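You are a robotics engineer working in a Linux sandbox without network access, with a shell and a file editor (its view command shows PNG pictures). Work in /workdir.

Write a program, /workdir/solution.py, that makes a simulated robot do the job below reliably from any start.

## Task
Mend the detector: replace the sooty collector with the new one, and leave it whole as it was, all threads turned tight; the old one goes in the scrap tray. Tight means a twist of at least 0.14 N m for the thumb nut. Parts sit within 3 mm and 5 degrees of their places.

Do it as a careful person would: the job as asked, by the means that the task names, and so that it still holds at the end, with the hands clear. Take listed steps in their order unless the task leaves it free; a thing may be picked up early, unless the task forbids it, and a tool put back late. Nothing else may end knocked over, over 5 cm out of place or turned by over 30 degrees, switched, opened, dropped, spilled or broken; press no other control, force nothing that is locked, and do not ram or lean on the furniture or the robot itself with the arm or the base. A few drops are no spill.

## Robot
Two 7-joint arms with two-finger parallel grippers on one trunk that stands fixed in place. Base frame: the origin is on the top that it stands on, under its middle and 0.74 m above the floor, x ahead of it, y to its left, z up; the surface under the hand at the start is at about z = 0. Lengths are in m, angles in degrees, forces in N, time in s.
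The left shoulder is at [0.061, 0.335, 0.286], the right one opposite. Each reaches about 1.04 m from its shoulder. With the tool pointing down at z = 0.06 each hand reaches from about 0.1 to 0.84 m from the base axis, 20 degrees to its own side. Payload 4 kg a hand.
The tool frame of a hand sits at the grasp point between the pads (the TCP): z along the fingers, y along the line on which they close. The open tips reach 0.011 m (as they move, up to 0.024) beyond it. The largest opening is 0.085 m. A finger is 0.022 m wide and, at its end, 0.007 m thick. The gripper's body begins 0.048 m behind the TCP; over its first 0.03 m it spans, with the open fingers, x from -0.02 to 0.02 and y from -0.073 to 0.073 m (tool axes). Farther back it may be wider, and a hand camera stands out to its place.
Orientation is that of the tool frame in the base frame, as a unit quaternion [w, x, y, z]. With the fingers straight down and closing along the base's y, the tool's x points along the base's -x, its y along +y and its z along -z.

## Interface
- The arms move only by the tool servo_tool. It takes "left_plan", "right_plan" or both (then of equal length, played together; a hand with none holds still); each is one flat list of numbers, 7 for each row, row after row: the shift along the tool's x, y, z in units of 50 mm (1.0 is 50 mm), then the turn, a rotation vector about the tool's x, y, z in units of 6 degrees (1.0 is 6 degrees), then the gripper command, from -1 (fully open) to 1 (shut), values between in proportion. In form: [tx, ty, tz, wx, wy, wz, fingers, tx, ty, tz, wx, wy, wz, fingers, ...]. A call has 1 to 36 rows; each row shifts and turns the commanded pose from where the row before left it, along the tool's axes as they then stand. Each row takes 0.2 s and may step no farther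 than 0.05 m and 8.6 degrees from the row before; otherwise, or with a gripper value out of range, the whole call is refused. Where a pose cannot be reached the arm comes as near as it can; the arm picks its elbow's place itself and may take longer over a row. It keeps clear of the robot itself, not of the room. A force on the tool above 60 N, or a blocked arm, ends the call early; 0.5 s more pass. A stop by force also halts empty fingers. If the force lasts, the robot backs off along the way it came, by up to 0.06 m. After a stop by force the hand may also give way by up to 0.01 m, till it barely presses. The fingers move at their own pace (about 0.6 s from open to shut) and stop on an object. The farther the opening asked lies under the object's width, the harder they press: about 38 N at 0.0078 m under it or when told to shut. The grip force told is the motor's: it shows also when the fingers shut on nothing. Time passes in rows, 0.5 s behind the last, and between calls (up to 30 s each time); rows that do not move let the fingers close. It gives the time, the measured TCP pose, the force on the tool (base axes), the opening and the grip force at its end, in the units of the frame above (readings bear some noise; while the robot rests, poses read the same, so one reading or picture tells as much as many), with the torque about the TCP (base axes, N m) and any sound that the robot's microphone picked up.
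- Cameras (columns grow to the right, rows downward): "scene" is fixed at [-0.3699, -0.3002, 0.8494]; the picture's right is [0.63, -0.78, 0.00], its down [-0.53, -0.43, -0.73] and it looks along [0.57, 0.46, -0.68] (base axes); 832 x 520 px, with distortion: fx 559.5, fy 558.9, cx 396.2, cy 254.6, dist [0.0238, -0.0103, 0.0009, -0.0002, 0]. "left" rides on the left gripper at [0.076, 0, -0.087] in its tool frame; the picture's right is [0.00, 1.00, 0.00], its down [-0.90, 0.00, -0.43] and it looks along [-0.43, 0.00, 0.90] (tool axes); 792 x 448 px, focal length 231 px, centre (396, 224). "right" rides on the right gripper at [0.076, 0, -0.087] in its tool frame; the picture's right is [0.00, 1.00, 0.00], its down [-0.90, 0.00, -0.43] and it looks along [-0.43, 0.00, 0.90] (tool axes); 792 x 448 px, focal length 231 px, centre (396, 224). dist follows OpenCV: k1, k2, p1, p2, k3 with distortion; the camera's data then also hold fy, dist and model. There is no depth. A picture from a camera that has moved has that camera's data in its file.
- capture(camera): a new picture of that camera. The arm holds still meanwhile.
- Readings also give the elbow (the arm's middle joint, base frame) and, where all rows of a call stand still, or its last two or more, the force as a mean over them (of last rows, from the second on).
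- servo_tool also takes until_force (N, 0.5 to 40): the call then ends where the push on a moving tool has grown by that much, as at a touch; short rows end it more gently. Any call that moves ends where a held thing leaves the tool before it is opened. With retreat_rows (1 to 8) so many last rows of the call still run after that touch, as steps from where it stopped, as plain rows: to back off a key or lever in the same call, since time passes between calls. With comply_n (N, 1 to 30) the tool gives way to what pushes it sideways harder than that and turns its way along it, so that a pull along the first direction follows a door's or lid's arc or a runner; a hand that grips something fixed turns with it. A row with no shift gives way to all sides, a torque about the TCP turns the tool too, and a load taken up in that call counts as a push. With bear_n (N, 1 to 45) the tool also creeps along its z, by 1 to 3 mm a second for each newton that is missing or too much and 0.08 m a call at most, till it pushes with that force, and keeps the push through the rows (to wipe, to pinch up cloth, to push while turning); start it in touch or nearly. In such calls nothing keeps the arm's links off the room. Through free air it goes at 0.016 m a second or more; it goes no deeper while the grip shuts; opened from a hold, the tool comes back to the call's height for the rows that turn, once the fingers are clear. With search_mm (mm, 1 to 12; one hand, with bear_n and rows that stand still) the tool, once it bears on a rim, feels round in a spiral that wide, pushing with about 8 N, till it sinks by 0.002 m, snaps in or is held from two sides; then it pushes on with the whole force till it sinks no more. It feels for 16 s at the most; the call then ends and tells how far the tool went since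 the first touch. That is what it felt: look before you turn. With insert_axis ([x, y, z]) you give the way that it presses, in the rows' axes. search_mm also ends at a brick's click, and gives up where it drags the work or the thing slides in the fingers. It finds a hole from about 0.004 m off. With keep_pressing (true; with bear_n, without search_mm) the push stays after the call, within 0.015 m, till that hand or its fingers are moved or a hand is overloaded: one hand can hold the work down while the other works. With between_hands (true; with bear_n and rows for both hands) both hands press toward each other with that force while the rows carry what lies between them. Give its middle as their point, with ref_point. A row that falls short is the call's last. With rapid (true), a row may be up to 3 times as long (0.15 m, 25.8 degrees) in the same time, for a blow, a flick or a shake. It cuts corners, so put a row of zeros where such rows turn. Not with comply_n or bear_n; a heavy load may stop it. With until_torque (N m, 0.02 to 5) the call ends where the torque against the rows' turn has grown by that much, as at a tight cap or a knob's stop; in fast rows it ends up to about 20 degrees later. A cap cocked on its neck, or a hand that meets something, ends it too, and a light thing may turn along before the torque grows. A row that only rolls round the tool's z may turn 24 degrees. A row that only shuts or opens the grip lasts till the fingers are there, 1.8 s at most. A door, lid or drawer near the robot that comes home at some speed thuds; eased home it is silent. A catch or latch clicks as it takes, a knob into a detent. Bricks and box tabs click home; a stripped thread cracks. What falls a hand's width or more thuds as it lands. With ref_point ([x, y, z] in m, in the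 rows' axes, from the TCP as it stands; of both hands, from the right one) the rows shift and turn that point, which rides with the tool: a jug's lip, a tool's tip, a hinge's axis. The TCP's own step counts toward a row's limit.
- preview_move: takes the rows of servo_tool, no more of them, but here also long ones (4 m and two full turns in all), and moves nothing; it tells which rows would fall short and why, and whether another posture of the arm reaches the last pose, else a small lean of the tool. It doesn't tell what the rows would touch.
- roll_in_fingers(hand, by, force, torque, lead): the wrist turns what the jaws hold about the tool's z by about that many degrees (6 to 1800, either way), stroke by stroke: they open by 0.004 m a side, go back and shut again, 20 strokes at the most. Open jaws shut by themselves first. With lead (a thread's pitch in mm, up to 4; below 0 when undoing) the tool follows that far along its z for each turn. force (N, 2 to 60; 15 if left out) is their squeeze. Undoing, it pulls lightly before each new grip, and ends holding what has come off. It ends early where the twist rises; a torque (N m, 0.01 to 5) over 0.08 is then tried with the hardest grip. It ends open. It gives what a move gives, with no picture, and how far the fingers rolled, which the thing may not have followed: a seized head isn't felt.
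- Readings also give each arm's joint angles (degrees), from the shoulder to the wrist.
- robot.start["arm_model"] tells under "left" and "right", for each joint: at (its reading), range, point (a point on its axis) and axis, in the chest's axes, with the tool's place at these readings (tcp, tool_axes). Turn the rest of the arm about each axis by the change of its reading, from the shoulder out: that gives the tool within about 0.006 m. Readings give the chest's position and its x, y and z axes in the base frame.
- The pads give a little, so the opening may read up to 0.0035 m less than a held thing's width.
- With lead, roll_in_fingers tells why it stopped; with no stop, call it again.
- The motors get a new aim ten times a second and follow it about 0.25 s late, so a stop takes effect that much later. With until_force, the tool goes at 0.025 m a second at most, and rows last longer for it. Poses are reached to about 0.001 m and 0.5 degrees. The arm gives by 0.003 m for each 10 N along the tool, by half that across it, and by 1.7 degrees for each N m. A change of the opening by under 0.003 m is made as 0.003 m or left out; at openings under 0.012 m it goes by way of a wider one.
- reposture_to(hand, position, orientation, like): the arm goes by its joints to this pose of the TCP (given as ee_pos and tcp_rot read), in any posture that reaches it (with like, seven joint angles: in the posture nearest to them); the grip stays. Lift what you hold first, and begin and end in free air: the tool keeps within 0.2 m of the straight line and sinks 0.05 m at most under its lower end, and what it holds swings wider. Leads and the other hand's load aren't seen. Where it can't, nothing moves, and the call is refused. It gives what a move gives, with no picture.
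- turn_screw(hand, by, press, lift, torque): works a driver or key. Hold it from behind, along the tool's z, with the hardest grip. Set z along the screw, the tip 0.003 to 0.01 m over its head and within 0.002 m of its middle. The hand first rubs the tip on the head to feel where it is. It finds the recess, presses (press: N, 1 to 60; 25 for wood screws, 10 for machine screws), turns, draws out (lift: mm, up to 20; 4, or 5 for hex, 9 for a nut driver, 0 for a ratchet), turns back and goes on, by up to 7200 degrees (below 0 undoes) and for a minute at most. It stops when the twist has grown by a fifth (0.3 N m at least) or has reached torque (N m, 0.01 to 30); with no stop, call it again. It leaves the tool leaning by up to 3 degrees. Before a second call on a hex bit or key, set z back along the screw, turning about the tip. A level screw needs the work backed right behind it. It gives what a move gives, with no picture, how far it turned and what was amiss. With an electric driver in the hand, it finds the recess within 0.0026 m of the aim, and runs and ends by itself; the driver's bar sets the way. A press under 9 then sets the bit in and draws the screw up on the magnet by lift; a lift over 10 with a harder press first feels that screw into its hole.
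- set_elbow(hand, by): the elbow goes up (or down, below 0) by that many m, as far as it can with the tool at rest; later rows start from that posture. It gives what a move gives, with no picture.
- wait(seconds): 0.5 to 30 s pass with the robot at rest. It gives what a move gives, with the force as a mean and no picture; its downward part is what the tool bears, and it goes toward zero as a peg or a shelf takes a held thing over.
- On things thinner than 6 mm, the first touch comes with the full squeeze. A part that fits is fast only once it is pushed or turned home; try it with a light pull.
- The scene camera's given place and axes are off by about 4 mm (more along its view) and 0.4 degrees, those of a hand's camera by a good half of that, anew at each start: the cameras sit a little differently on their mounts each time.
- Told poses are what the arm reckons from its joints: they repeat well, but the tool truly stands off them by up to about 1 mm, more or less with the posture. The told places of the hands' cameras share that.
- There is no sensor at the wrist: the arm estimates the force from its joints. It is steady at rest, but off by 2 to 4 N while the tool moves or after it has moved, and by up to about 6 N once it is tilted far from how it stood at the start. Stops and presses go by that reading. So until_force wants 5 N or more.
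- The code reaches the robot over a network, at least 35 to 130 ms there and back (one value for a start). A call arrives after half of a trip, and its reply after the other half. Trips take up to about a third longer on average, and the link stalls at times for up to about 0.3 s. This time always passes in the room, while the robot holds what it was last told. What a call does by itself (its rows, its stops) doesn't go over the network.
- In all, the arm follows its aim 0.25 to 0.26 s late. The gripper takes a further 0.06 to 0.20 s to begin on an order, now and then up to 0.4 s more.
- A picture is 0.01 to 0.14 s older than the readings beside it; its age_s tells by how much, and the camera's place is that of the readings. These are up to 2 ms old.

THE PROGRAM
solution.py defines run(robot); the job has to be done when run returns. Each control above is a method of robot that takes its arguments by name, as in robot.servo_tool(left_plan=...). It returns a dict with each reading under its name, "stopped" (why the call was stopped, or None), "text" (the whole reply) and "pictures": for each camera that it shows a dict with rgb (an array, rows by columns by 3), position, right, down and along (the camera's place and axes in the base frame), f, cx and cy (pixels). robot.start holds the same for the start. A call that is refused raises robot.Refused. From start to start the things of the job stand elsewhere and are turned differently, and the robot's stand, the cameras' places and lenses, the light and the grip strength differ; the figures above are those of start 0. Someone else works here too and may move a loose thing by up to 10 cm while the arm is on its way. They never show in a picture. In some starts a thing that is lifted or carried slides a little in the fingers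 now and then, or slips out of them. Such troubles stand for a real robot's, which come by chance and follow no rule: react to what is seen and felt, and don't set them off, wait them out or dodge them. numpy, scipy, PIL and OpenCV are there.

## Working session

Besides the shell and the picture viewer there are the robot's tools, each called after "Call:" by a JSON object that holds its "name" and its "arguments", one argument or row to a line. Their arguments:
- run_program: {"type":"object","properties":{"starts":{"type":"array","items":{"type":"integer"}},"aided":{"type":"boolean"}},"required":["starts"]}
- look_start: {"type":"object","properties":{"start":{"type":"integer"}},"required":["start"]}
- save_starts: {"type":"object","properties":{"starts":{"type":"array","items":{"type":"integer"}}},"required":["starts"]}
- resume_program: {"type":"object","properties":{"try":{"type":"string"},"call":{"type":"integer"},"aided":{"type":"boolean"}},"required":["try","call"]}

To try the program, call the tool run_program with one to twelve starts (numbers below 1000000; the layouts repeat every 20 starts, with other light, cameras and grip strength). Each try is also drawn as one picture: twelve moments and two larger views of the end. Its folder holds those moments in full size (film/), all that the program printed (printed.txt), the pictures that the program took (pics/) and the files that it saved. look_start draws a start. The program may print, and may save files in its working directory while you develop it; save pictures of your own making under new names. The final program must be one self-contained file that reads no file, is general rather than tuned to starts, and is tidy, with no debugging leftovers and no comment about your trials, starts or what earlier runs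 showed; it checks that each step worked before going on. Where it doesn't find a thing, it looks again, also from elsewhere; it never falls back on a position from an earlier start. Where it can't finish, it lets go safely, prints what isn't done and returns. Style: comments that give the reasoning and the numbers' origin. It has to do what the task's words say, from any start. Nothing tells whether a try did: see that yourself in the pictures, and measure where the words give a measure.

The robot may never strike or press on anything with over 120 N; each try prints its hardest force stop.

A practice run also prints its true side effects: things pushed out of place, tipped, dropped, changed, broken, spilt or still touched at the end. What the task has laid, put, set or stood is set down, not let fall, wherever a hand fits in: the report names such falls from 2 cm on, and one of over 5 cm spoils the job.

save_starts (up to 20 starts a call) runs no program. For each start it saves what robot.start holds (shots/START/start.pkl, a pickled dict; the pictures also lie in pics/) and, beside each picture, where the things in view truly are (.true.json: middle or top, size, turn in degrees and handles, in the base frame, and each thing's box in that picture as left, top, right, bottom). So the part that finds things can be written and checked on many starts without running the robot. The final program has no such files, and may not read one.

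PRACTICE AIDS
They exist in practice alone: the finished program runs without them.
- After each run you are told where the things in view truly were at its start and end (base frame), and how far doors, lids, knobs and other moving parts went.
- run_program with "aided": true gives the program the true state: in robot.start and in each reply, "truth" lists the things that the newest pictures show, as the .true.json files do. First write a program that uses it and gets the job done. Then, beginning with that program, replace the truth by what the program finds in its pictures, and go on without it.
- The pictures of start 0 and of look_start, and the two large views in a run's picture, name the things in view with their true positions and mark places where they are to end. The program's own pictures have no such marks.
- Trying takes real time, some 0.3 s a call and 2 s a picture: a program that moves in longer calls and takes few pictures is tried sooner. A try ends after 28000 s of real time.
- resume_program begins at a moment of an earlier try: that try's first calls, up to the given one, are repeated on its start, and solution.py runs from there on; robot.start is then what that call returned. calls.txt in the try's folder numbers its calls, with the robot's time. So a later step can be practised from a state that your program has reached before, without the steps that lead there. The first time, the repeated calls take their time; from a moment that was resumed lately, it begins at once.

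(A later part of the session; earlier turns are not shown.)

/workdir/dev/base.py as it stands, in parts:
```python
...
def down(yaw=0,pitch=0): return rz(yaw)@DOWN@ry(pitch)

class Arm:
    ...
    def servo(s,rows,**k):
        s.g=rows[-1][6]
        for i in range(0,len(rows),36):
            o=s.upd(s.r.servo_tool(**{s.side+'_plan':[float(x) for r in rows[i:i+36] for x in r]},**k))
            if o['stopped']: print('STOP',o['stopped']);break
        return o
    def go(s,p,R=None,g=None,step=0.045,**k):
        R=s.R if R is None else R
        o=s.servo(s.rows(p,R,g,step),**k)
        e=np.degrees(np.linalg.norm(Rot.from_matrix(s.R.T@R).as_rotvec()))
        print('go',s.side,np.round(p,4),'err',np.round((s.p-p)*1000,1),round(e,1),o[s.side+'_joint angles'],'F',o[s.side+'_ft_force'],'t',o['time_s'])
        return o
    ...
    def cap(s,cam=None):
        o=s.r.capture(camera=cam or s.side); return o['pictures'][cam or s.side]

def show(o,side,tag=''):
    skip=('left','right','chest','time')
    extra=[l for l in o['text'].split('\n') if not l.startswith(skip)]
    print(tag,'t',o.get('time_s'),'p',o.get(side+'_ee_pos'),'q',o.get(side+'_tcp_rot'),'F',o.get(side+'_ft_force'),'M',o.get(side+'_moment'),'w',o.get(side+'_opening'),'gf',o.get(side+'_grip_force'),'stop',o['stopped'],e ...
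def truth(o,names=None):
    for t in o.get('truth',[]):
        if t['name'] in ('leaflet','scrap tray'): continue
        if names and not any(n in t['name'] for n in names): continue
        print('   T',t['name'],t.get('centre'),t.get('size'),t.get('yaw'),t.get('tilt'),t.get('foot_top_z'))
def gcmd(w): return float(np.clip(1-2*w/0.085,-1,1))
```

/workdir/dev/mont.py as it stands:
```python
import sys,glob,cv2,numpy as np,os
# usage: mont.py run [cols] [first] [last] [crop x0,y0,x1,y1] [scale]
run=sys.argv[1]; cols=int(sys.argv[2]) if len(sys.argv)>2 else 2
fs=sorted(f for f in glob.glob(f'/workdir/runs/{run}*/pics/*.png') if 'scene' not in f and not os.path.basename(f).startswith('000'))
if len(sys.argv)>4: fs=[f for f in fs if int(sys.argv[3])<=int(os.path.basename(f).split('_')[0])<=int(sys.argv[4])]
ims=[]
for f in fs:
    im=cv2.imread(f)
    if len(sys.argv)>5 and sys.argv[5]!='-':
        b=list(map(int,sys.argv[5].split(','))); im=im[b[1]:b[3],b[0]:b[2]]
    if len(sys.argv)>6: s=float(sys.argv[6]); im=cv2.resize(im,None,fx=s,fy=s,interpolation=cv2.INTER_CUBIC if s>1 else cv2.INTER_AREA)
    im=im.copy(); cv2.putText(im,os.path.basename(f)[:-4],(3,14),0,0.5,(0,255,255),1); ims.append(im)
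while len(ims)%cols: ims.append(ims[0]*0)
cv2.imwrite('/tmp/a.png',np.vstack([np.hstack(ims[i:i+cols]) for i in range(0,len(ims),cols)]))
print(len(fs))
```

```bash
cd /workdir; grep -v "  T " runs/007_start0/printed.txt | cut -c1-260; python3 dev/mont.py 007 2 26 99
```

```text
go right [0.138 0.185 0.16 ] err [-0.4  0.2  0. ] 0.2 [59.0, 42.6, -40.0, 82.5, 28.5, 65.3, 76.6] F [0.3, -1.1, 0.7] t 243.6
go right [0.1376 0.1852 0.17  ] err [0.4 0.1 1. ] 0.1 [58.8, 41.9, -40.4, 81.7, 28.1, 66.7, 77.2] F [1.6, -2.3, -0.9] t 244.5
go right [ 0.22 -0.02  0.17] err [-0.7 -1.  -0.6] 0.3 [25.9, 23.2, -48.0, 115.0, 21.8, 51.2, 94.3] F [0.3, -0.5, 0.5] t 246.3
go right [ 0.22  -0.02   0.034] err [-0.2  0.9  0.7] 0.4 [40.7, 38.0, -30.4, 124.0, 41.7, 28.1, 76.2] F [-0.8, 0.1, 1.0] t 247.8
STOP stopped in row 7 (right hand): the force on the tool changed by as much as was asked; the commanded pose now lies on the row's line, as far along as the tool got
go right [ 0.22  -0.02   0.018] err [0.4 1.  6.8] 0.1 [41.9, 39.3, -28.7, 124.2, 43.2, 26.5, 75.0] F [1.3, -1.0, 2.6] t 249.8
put t 249.8 p [0.2204, -0.019, 0.0248] q [0.001, 0.002, 1.0, 0.002] F [1.3, -1.0, 2.6] M [0.13, 0.3, 0.09] w 0.0212 gf 37.7 stop stopped in row 7 (right hand): the force on the tool changed by as much as was asked; the commanded pose now lies on the row's line
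go right [ 0.2204 -0.019   0.0248] err [-0.1  0.   0. ] 0.0 [41.9, 39.3, -28.7, 124.2, 43.2, 26.5, 75.0] F [1.2, -0.7, 2.2] t 251.0
go right [ 0.2203 -0.019   0.0748] err [ 0.1 -0.6  0.8] 0.3 [35.4, 33.4, -37.4, 122.3, 35.8, 35.1, 81.5] F [2.0, -0.2, -0.2] t 252.2
go right [ 0.22 -0.02  0.17] err [ 0.   0.5 -0.8] 0.2 [25.3, 23.4, -49.1, 115.3, 23.0, 50.9, 93.0] F [1.5, 3.3, 0.2] t 253.6
go right [0.138 0.085 0.16 ] err [-0.2  0.7  0.5] 0.2 [55.6, 29.5, -33.9, 102.8, 19.6, 53.8, 37.2] F [2.3, 0.8, -0.4] t 255.4
go right [0.138 0.085 0.116] err [-0.1 -1.  -0.2] 0.3 [57.6, 33.2, -31.3, 106.7, 23.2, 46.4, 34.2] F [2.4, 1.8, 2.1] t 256.8
 t 331.3 p [0.138, 0.0849, 0.1184] q [-0.003, 0.844, -0.536, -0.004] F [2.2, 3.5, 1.9] M [-0.35, 0.29, 0.03] w 0.0324 gf 0.0 stop None ['fingers rolled: -880.0', 'strokes: 6']
 t 399.2 p [0.1383, 0.0845, 0.1205] q [0.0, 0.845, -0.535, -0.008] F [0.9, -0.6, 0.0] M [0.13, 0.13, 0.05] w 0.0324 gf 0.0 stop None ['fingers rolled: -720.0', 'strokes: 5']
 t 465.0 p [0.1383, 0.0851, 0.1271] q [0.003, 0.844, -0.536, -0.007] F [0.7, 0.5, 0.3] M [0.09, 0.01, -0.12] w 0.0212 gf 38.1 stop it has come off its thread and is still held ['fingers rolled: -720.0', 'strokes: 5', 'stopped: it has come off its thread and is
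go right [0.1383 0.0851 0.1571] err [0.  0.1 0.2] 0.0 [35.5, 49.9, -76.3, 102.6, 51.0, 71.0, 168.8] F [1.5, 0.5, -0.3] t 465.9
go right [0.138 0.085 0.17 ] err [ 0.7 -0.3 -0.8] 0.3 [46.6, 32.8, -48.4, 102.1, 28.5, 58.0, 74.0] F [-0.5, 1.0, 1.5] t 469.6
go right [0.1387 0.0847 0.17  ] err [0.1 0.  0.3] 0.1 [46.6, 32.7, -48.5, 102.1, 28.4, 58.1, 74.0] F [-0.6, 1.2, 0.4] t 470.4
go right [ 0.22 -0.07  0.17] err [0.3 0.6 0.2] 0.3 [13.3, 19.8, -56.4, 121.7, 22.1, 49.3, 97.2] F [0.1, 0.9, 0.1] t 472.6
go right [ 0.22  -0.07   0.034] err [-0.7  0.3  0.3] 0.2 [35.1, 35.9, -31.7, 131.8, 48.8, 24.4, 72.3] F [-0.5, 0.8, -0.2] t 474.1
STOP stopped in row 7 (right hand): the force on the tool changed by as much as was asked; the commanded pose now lies on the row's line, as far along as the tool got
go right [ 0.22  -0.07   0.018] err [0.2 0.5 7.4] 0.1 [36.6, 37.1, -29.6, 131.9, 50.7, 22.9, 70.7] F [2.7, 0.3, 1.4] t 476.1
put t 476.1 p [0.2202, -0.0695, 0.0254] q [0.001, -0.001, 1.0, -0.002] F [2.7, 0.3, 1.4] M [0.09, 0.38, -0.01] w 0.0212 gf 38.2 stop stopped in row 7 (right hand): the force on the tool changed by as much as was asked; the commanded pose now lies on the row's 
go right [ 0.2202 -0.0695  0.0254] err [ 0.  -0.1 -0.1] 0.6 [35.9, 37.1, -29.8, 132.0, 50.8, 22.4, 71.1] F [2.7, 0.4, 0.4] t 477.1
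go right [ 0.2202 -0.0696  0.0753] err [-1.1  0.2 -0.2] 0.0 [26.9, 31.2, -41.9, 129.8, 40.0, 32.2, 80.4] F [1.5, -0.4, 1.8] t 478.5
go right [ 0.22 -0.07  0.17] err [ 0.1 -0.3  0.4] 0.2 [11.2, 20.1, -58.5, 122.1, 22.7, 49.1, 96.8] F [0.7, -0.7, 1.3] t 479.9
go right [0.214 0.135 0.15 ] err [ 1.5  0.7 -1.6] 0.6 [44.7, 42.3, -45.9, 89.5, 32.9, 62.8, 81.0] F [3.0, -1.2, -0.5] t 481.5
go right [0.138 0.135 0.15 ] err [-0.3 -1.  -0.4] 0.6 [52.6, 39.6, -45.9, 94.1, 32.4, 60.4, 71.4] F [0.2, 0.5, 1.8] t 482.7
go right [0.138 0.135 0.15 ] err [ 0.3 -0.4  0. ] 0.5 [65.2, 33.4, -22.9, 94.6, 14.8, 54.9, -3.0] F [2.3, 2.5, 0.7] t 486.6
 t 486.6 p [0.1383, 0.1346, 0.15] q [-0.003, 0.705, 0.709, -0.001] F [2.3, 2.5, 0.7] M [-0.24, 0.33, 0.0] w 0.0852 gf 0.1 stop None []
10
```

View /tmp/a.png

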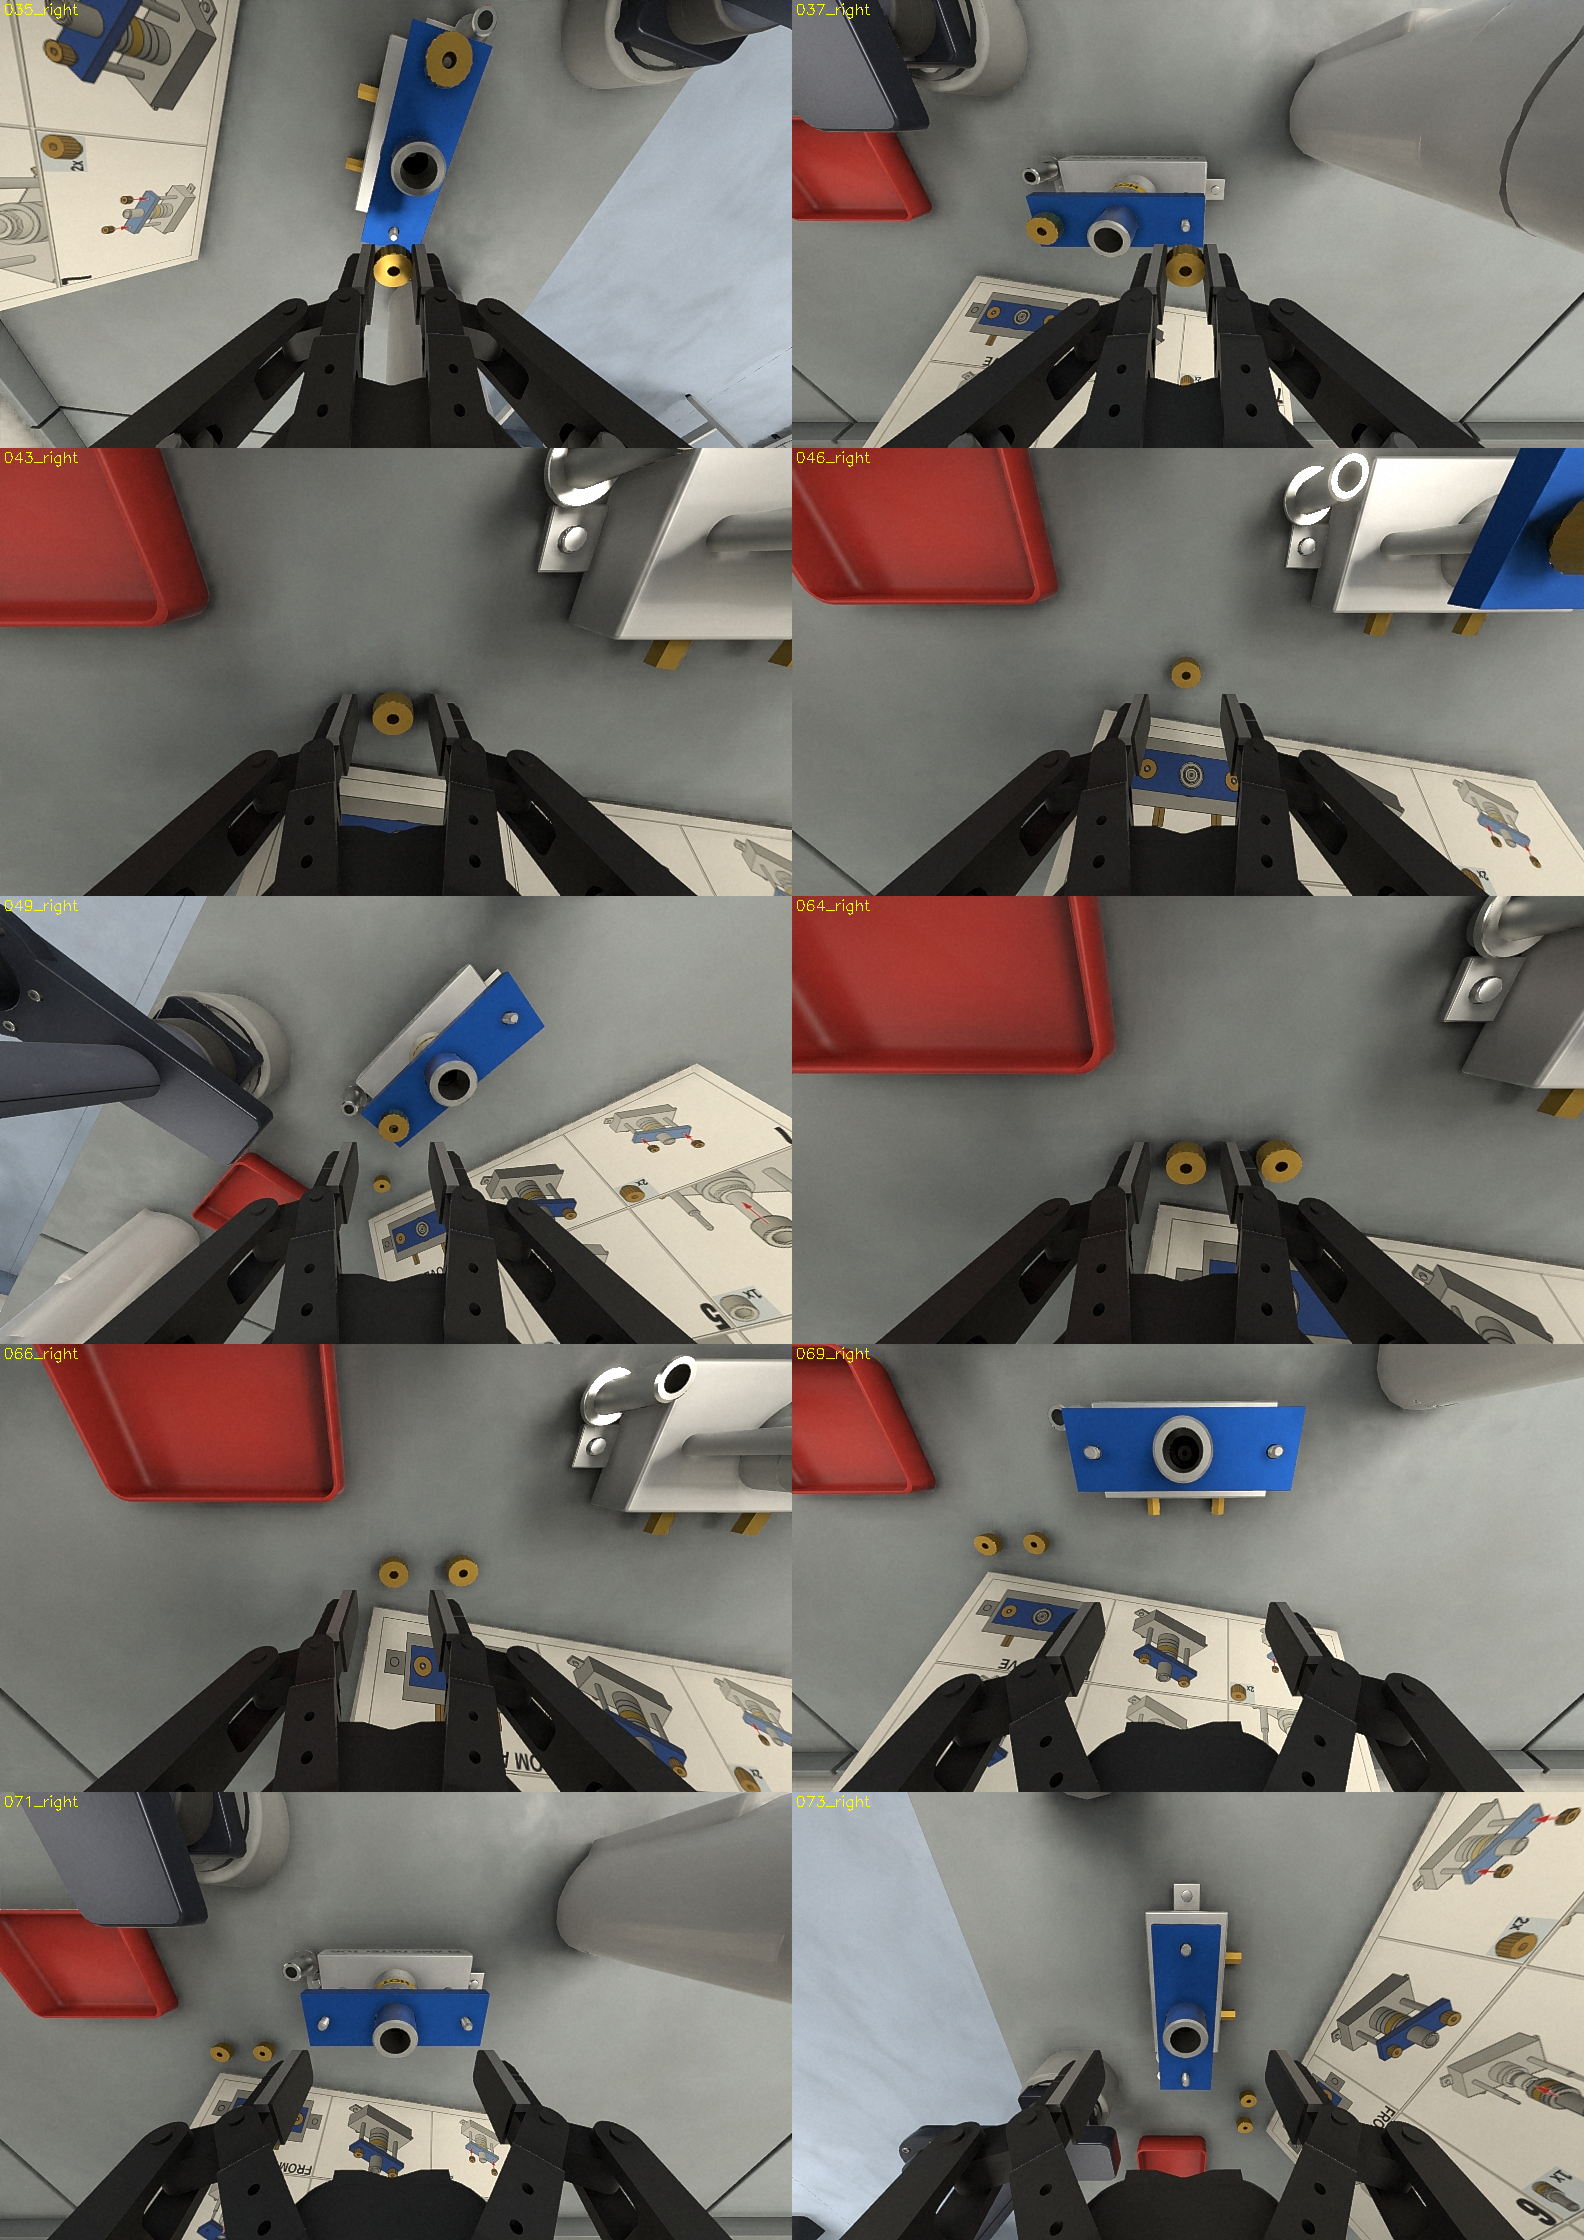

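```bash
cd /workdir; tail -2 runs/007_start0/calls.txt; cat > dev/e6.py <<'EOF'
def run(robot):
    A=Arm(robot,'right'); A.g=-1
    c=np.array([0.138,0.135])
    def S(t=''): show(A.o,'right',t); truth(A.o)
    def grip(g):
        A.servo([[0]*6+[g]]); show(A.o,'right','grip')
    def put(x,y,z,w,yaw,h=0.17):
        A.go([x,y,h],down(yaw)); A.go([x,y,z+0.008],down(yaw))
        A.go([x,y,z-0.008],step=0.002,until_force=6); show(A.o,'right','put')
        grip(gcmd(w)); A.cap(); A.go(A.p+[0,0,0.05]); A.cap()
        d=down(yaw)[:,0]
        A.go(A.p-d*0.06+[0,0,-0.01]); A.cap(); A.go([A.p[0],A.p[1],0.17]); truth(A.o)
    def views():
        A.go([*c,0.15],down(0),g=-1); A.cap()
        A.go([c[0]+0.076,c[1],0.135],down(0)); A.cap()
        A.go([c[0]+0.03,c[1],0.135],down(0)); A.cap()
        A.go([c[0]+0.0,c[1],0.135],down(-90)); A.cap(); S()
    A.go([*c,0.15],down(-90),g=gcmd(0.06)); A.go([*c,0.103],down(-90),step=0.015); A.cap(); grip(1); A.cap()
    A.go([*c,0.125],down(-90),step=0.005); S('plate lifted'); A.cap(); A.go([*c,0.16],down(-90),step=0.01); A.cap()
    put(0.34,-0.22,0.023,0.06,-90)
    views()
    A.go([*c,0.15],down(-90),g=gcmd(0.05)); A.go([*c,0.118],down(-90),step=0.015); A.cap(); grip(1); A.cap()
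    A.go([*c,0.14],down(-90),step=0.005); S('chimney lifted'); A.cap(); A.go([*c,0.18],down(-90),step=0.01); A.cap()
    put(0.26,-0.14,0.068,0.05,0,0.18)
    views()
    T=[t for t in A.o['truth'] if 'insul' in t['name'] or 'ring' in t['name']]
    t=max(T,key=lambda t:t['centre'][2]); z0=t['foot_top_z'][0]
    A.go([*c,0.13],down(-90),g=gcmd(0.045)); A.go([*c,z0+0.026],down(-90),step=0.015); A.cap(); grip(1); A.cap()
    A.go([*c,z0+0.05],down(-90),step=0.005); S('ring lifted'); A.cap(); A.go([*c,0.15],down(-90),step=0.01); A.cap()
    put(0.23,0.04,0.026,0.045,0,0.15)
    views()
    A.go([*c,0.13],down(-90),g=gcmd(0.04)); A.go([*c,0.094],down(-90),step=0.015); A.cap(); grip(1); A.cap()
    A.go([*c,0.12],down(-90),step=0.005); S('coll lifted'); A.cap(); A.go([*c,0.16],down(-90),step=0.01); A.cap()
    put(0.23,0.12,0.046,0.04,0,0.16)
    views()
EOF
cat dev/base.py dev/e6.py > solution.py
```

```text
58 486.6 s servo_tool
59 486.8 s capture
```

Call:
{"name": "resume_program", "arguments": {
  "try": "runs/007_start0",
  "call": 59,
  "aided": true
}}

```text
start 0: the program ran to its end; ended at 598 s after 108 calls; force stops 0; side effects: none; picture: runs/008_start0/film.png
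truly, at the start (base frame, m): new collector middle [0.115, 0.047, 0.022], turned -99.0 degrees; detector chimney middle [0.138, 0.135, 0.083], turned -90.0 degrees; clamp plate middle [0.138, 0.135, 0.085], turned -90.0 degrees; thumb nut middle [0.138, 0.185, 0.097], turned -90.0 degrees; thumb nut middle [0.138, 0.085, 0.097], turned -90.0 degrees; scrap tray top [0.118, -0.165, 0.004], turned -90.0 degrees; leaflet middle [0.392, 0.1, 0.133], turned -102.0 degrees; scrap tray middle [0.118, -0.165, 0.013], turned -90.0 degrees
truly, at the end (base frame, m): insulator ring middle [0.138, 0.135, 0.049], turned -89.0 degrees; new collector middle [0.115, 0.047, 0.022], turned -99.0 degrees; insulator ring middle [0.23, 0.04, 0.007], turned 0.0 degrees; detector chimney middle [0.259, -0.14, 0.033], turned 0.0 degrees; clamp plate middle [0.341, -0.22, 0.005], turned -90.0 degrees; thumb nut middle [0.22, -0.019, 0.007], turned -45.0 degrees; thumb nut middle [0.221, -0.069, 0.007], turned -45.0 degrees; sooty collector middle [0.23, 0.12, 0.022], turned 0.0 degrees; scrap tray top [0.118, -0.165, 0.004], turned -90.0 degrees; leaflet middle [0.395, 0.101, 0.133], turned -101.0 degrees; scrap tray middle [0.118, -0.165, 0.013], turned -90.0 degrees
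 on the tool changed by as much as was asked; the commanded pose now lies on the row's line, as far along as the tool got"]
grip t 586.7 p [0.23, 0.1204, 0.046] q [0.001, 0.001, 1.0, 0.001] F [1.5, 0.4, 0.9] M [-0.04, 0.22, -0.03] w 0.0404 gf 0.1 stop None []
go right [0.23   0.1204 0.096 ] err [ 0.1 -0.3  0. ] 0.2 [43.1, 45.1, -43.0, 95.7, 36.5, 54.0, 80.1] F [-0.3, 0.9, 1.6] t 587.9
go right [0.2901 0.1201 0.086 ] err [-0.2  0.2 -0.4] 0.5 [38.0, 48.6, -42.7, 90.7, 37.3, 55.8, 87.5] F [1.2, 0.4, 0.7] t 589.1
go right [0.2899 0.1203 0.17  ] err [0.1 0.2 0.4] 0.4 [36.3, 42.1, -46.8, 85.3, 32.0, 66.4, 91.5] F [0.3, 0.5, 2.2] t 590.3
   T new collector [0.115, 0.047, 0.022] [0.026, 0.025, 0.044] -99.0 0 [0.0, 0.044]
   T insulator ring [0.23, 0.04, 0.007] [0.03, 0.029, 0.014] 0.0 0 [0.0, 0.014]
   T detector chimney [0.259, -0.14, 0.033] [0.044, 0.044, 0.066] 0.0 0 [0.0, 0.066]
   T clamp plate [0.341, -0.22, 0.005] [0.128, 0.042, 0.01] -90.0 0 [0.0, 0.01]
   T thumb nut [0.22, -0.019, 0.007] [0.022, 0.022, 0.014] -45.0 0 [0.0, 0.014]
   T thumb nut [0.221, -0.069, 0.007] [0.022, 0.022, 0.014] -45.0 0 [0.0, 0.014]
   T sooty collector [0.23, 0.12, 0.022] [0.026, 0.025, 0.044] 0.0 0 [0.0, 0.044]
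go right [0.138 0.135 0.15 ] err [-0.8 -0.5 -0.5] 0.4 [52.8, 39.7, -45.6, 93.8, 31.9, 60.5, 71.9] F [2.9, 0.2, -0.8] t 591.7
go right [0.214 0.135 0.135] err [-0.4  0.8  0.7] 0.6 [44.9, 42.9, -45.1, 91.0, 33.4, 60.3, 81.3] F [1.3, 1.0, 0.4] t 593.6
go right [0.168 0.135 0.135] err [ 0.5  0.4 -0.4] 0.3 [49.8, 41.6, -44.7, 93.5, 33.0, 59.1, 75.0] F [-0.1, 0.1, 0.2] t 595.0
go right [0.138 0.135 0.135] err [ 0.1  0.4 -0.1] 0.3 [66.5, 34.6, -21.2, 95.5, 15.0, 52.8, -3.8] F [1.1, 1.0, 0.3] t 598.2
 t 598.2 p [0.1381, 0.1354, 0.1349] q [0.001, 0.709, 0.705, 0.0] F [1.1, 1.0, 0.3] M [0.03, 0.03, 0.02] w 0.0852 gf 0.0 stop None []
   T insulator ring [0.138, 0.135, 0.049] [0.03, 0.029, 0.014] -89.0 0 [0.042, 0.056]
   T new collector [0.115, 0.047, 0.022] [0.026, 0.025, 0.044] -99.0 0 [0.0, 0.044]
   T insulator ring [0.23, 0.04, 0.007] [0.03, 0.029, 0.014] 0.0 0 [0.0, 0.014]
   T detector chimney [0.259, -0.14, 0.033] [0.044, 0.044, 0.066] 0.0 0 [0.0, 0.066]
   T clamp plate [0.341, -0.22, 0.005] [0.128, 0.042, 0.01] -90.0 0 [0.0, 0.01]
   T thumb nut [0.22, -0.019, 0.007] [0.022, 0.022, 0.014] -45.0 0 [0.0, 0.014]
   T thumb nut [0.221, -0.069, 0.007] [0.022, 0.022, 0.014] -45.0 0 [0.0, 0.014]
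   T sooty collector [0.23, 0.12, 0.022] [0.026, 0.025, 0.044] 0.0 0 [0.0, 0.044]
```

```bash
cd /workdir; grep -v "^go\|new coll\|thumb nut\|^STOP" runs/008_start0/printed.txt | cut -c1-190 | uniq; ls runs/008_start0/pics | grep png | tr '\n' ' '
```

```text
grip t 491.4 p [0.1387, 0.135, 0.1032] q [0.0, 0.706, 0.708, 0.001] F [2.8, 0.3, 0.9] M [-0.04, 0.34, -0.03] w 0.042 gf 38.3 stop None []
plate lifted t 493.2 p [0.1381, 0.135, 0.1255] q [0.001, 0.707, 0.708, 0.001] F [1.6, 1.5, 0.2] M [-0.08, 0.22, -0.12] w 0.042 gf 37.6 stop None []
   T detector chimney [0.138, 0.135, 0.083] [0.044, 0.044, 0.066] -90.0 0 [0.05, 0.116]
   T clamp plate [0.138, 0.134, 0.107] [0.128, 0.042, 0.01] -90.0 0 [0.102, 0.112]
put t 500.8 p [0.3409, -0.2194, 0.0259] q [0.0, 0.705, 0.709, 0.001] F [-0.4, 0.7, 1.1] M [0.03, -0.05, 0.06] w 0.042 gf 38.0 stop stopped in row 5 (right hand): the force on the tool change
grip t 501.9 p [0.341, -0.2193, 0.0259] q [0.0, 0.705, 0.709, 0.001] F [-0.4, 0.2, 1.5] M [0.0, -0.04, 0.07] w 0.0604 gf 0.0 stop None []
   T detector chimney [0.138, 0.135, 0.083] [0.044, 0.044, 0.066] -90.0 0 [0.05, 0.116]
   T clamp plate [0.341, -0.22, 0.005] [0.128, 0.042, 0.01] -90.0 0 [0.0, 0.01]
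 t 514.3 p [0.1378, 0.1352, 0.1358] q [-0.001, 0.709, 0.705, -0.001] F [1.9, 0.2, -0.3] M [0.25, 0.32, 0.03] w 0.0852 gf 0.1 stop None []
   T detector chimney [0.138, 0.135, 0.083] [0.044, 0.044, 0.066] -90.0 0 [0.05, 0.116]
   T clamp plate [0.341, -0.22, 0.005] [0.128, 0.042, 0.01] -90.0 0 [0.0, 0.01]
   T sooty collector [0.138, 0.135, 0.07] [0.026, 0.025, 0.044] -90.0 0 [0.048, 0.092]
grip t 518.2 p [0.1375, 0.1341, 0.1179] q [0.001, 0.708, 0.706, 0.002] F [1.4, 1.1, 0.5] M [-0.15, 0.21, 0.16] w 0.028 gf 38.1 stop None []
chimney lifted t 520.0 p [0.1387, 0.1356, 0.1401] q [0.001, 0.705, 0.709, -0.002] F [2.0, -0.8, -0.8] M [0.11, 0.23, -0.14] w 0.028 gf 38.1 stop None []
   T detector chimney [0.138, 0.136, 0.105] [0.044, 0.044, 0.066] -90.0 1 [0.072, 0.139]
   T clamp plate [0.341, -0.22, 0.005] [0.128, 0.042, 0.01] -90.0 0 [0.0, 0.01]
put t 528.2 p [0.2598, -0.14, 0.0681] q [0.0, 0.0, 1.0, 0.002] F [0.8, 0.2, 1.7] M [0.02, 0.04, 0.11] w 0.028 gf 37.3 stop stopped in row 7 (right hand): the force on the tool changed by as 
grip t 529.2 p [0.2599, -0.14, 0.0681] q [0.0, 0.0, 1.0, 0.002] F [0.4, 0.7, 1.3] M [-0.01, 0.0, 0.1] w 0.0504 gf 0.1 stop None []
   T detector chimney [0.259, -0.14, 0.033] [0.044, 0.044, 0.066] 0.0 0 [0.0, 0.066]
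   T clamp plate [0.341, -0.22, 0.005] [0.128, 0.042, 0.01] -90.0 0 [0.0, 0.01]
 t 543.0 p [0.1379, 0.1353, 0.1348] q [-0.003, 0.705, 0.709, -0.005] F [0.6, 1.0, 2.0] M [0.07, 0.08, -0.19] w 0.0852 gf 0.0 stop None []
   T insulator ring [0.138, 0.135, 0.049] [0.03, 0.029, 0.014] -90.0 0 [0.042, 0.056]
   T insulator ring [0.138, 0.135, 0.066] [0.03, 0.029, 0.014] -90.0 0 [0.059, 0.073]
   T detector chimney [0.259, -0.14, 0.033] [0.044, 0.044, 0.066] 0.0 0 [0.0, 0.066]
   T clamp plate [0.341, -0.22, 0.005] [0.128, 0.042, 0.01] -90.0 0 [0.0, 0.01]
   T sooty collector [0.138, 0.135, 0.07] [0.026, 0.025, 0.044] -90.0 0 [0.048, 0.092]
grip t 547.8 p [0.1377, 0.135, 0.0848] q [-0.001, 0.708, 0.706, 0.001] F [1.0, 0.8, 0.5] M [-0.09, 0.12, 0.07] w 0.0292 gf 38.0 stop None []
ring lifted t 549.7 p [0.1377, 0.1351, 0.1083] q [0.001, 0.706, 0.708, -0.002] F [2.3, 0.3, 0.5] M [0.11, 0.29, -0.02] w 0.0292 gf 38.3 stop None []
   T insulator ring [0.138, 0.135, 0.049] [0.03, 0.029, 0.014] -90.0 0 [0.042, 0.056]
   T insulator ring [0.138, 0.135, 0.089] [0.03, 0.029, 0.014] -89.0 0 [0.082, 0.097]
   T detector chimney [0.259, -0.14, 0.033] [0.044, 0.044, 0.066] 0.0 0 [0.0, 0.066]
   T clamp plate [0.341, -0.22, 0.005] [0.128, 0.042, 0.01] -90.0 0 [0.0, 0.01]
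   T sooty collector [0.138, 0.135, 0.07] [0.026, 0.025, 0.044] -90.0 0 [0.048, 0.092]
put t 558.5 p [0.23, 0.0399, 0.0237] q [0.0, 0.0, 1.0, 0.001] F [-0.2, 0.3, 0.8] M [-0.13, -0.02, 0.06] w 0.0292 gf 37.6 stop stopped in row 8 (right hand): the force on the tool changed by 
grip t 559.7 p [0.23, 0.0399, 0.0236] q [0.0, 0.0, 1.0, 0.001] F [0.2, 0.3, 0.1] M [-0.07, -0.05, 0.07] w 0.0452 gf 0.0 stop None []
   T insulator ring [0.23, 0.04, 0.007] [0.03, 0.029, 0.014] 0.0 0 [0.0, 0.014]
   T detector chimney [0.259, -0.14, 0.033] [0.044, 0.044, 0.066] 0.0 0 [0.0, 0.066]
   T clamp plate [0.341, -0.22, 0.005] [0.128, 0.042, 0.01] -90.0 0 [0.0, 0.01]
 t 570.7 p [0.1383, 0.135, 0.1358] q [-0.001, 0.706, 0.708, -0.003] F [0.8, 1.4, 1.1] M [-0.11, 0.12, -0.12] w 0.0852 gf 0.2 stop None []
   T insulator ring [0.138, 0.135, 0.049] [0.03, 0.029, 0.014] -90.0 0 [0.042, 0.056]
   T insulator ring [0.23, 0.04, 0.007] [0.03, 0.029, 0.014] 0.0 0 [0.0, 0.014]
   T detector chimney [0.259, -0.14, 0.033] [0.044, 0.044, 0.066] 0.0 0 [0.0, 0.066]
   T clamp plate [0.341, -0.22, 0.005] [0.128, 0.042, 0.01] -90.0 0 [0.0, 0.01]
   T sooty collector [0.138, 0.135, 0.07] [0.026, 0.025, 0.044] -90.0 0 [0.048, 0.092]
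grip t 575.0 p [0.1384, 0.1355, 0.0939] q [0.0, 0.708, 0.706, 0.001] F [1.4, 0.8, 1.2] M [-0.17, 0.19, 0.04] w 0.0152 gf 37.9 stop None []
coll lifted t 577.0 p [0.1375, 0.1345, 0.1201] q [-0.001, 0.708, 0.706, -0.002] F [-1.0, 1.3, -0.5] M [-0.21, -0.23, -0.13] w 0.0152 gf 38.3 stop None []
   T insulator ring [0.138, 0.135, 0.049] [0.03, 0.029, 0.014] -89.0 0 [0.042, 0.056]
   T insulator ring [0.23, 0.04, 0.007] [0.03, 0.029, 0.014] 0.0 0 [0.0, 0.014]
   T detector chimney [0.259, -0.14, 0.033] [0.044, 0.044, 0.066] 0.0 0 [0.0, 0.066]
   T clamp plate [0.341, -0.22, 0.005] [0.128, 0.042, 0.01] -90.0 0 [0.0, 0.01]
   T sooty collector [0.137, 0.134, 0.096] [0.026, 0.025, 0.044] -90.0 0 [0.074, 0.118]
put t 585.3 p [0.2299, 0.1203, 0.046] q [0.001, 0.001, 1.0, 0.001] F [1.0, 0.4, 1.3] M [-0.03, 0.18, -0.04] w 0.0152 gf 37.4 stop stopped in row 8 (right hand): the force on the tool changed
grip t 586.7 p [0.23, 0.1204, 0.046] q [0.001, 0.001, 1.0, 0.001] F [1.5, 0.4, 0.9] M [-0.04, 0.22, -0.03] w 0.0404 gf 0.1 stop None []
   T insulator ring [0.23, 0.04, 0.007] [0.03, 0.029, 0.014] 0.0 0 [0.0, 0.014]
   T detector chimney [0.259, -0.14, 0.033] [0.044, 0.044, 0.066] 0.0 0 [0.0, 0.066]
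   T clamp plate [0.341, -0.22, 0.005] [0.128, 0.042, 0.01] -90.0 0 [0.0, 0.01]
   T sooty collector [0.23, 0.12, 0.022] [0.026, 0.025, 0.044] 0.0 0 [0.0, 0.044]
 t 598.2 p [0.1381, 0.1354, 0.1349] q [0.001, 0.709, 0.705, 0.0] F [1.1, 1.0, 0.3] M [0.03, 0.03, 0.02] w 0.0852 gf 0.0 stop None []
   T insulator ring [0.138, 0.135, 0.049] [0.03, 0.029, 0.014] -89.0 0 [0.042, 0.056]
   T insulator ring [0.23, 0.04, 0.007] [0.03, 0.029, 0.014] 0.0 0 [0.0, 0.014]
   T detector chimney [0.259, -0.14, 0.033] [0.044, 0.044, 0.066] 0.0 0 [0.0, 0.066]
   T clamp plate [0.341, -0.22, 0.005] [0.128, 0.042, 0.01] -90.0 0 [0.0, 0.01]
   T sooty collector [0.23, 0.12, 0.022] [0.026, 0.025, 0.044] 0.0 0 [0.0, 0.044]
075_right.png 079_right.png 081_right.png 083_right.png 085_right.png 090_right.png 092_right.png 094_right.png 097_right.png 099_right.png 101_right.png 103_right.png 107_right.png 109_right.png 111_right.png 113_right.png 118_right.png 120_right.png 122_right.png 125_right.png 127_right.png 129_right.png 132_right.png 135_right.png 137_right.png 139_right.png 141_right.png 146_right.png 148_right.png 150_right.png 153_right.png 155_right.png 157_right.png 159_right.png 163_right.png 165_right.png 167_right.png 169_right.png 174_right.png 176_right.png 178_right.png 181_right.png 183_right.png 185_right.png 187_right.png 
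```

```bash
cd /workdir; python3 dev/mont.py 008 5 75 130 270,40,520,360 1.5; cp /tmp/a.png /tmp/b.png; python3 dev/mont.py 008 5 131 190 270,40,520,360 1.5
```

```text
22
23
```

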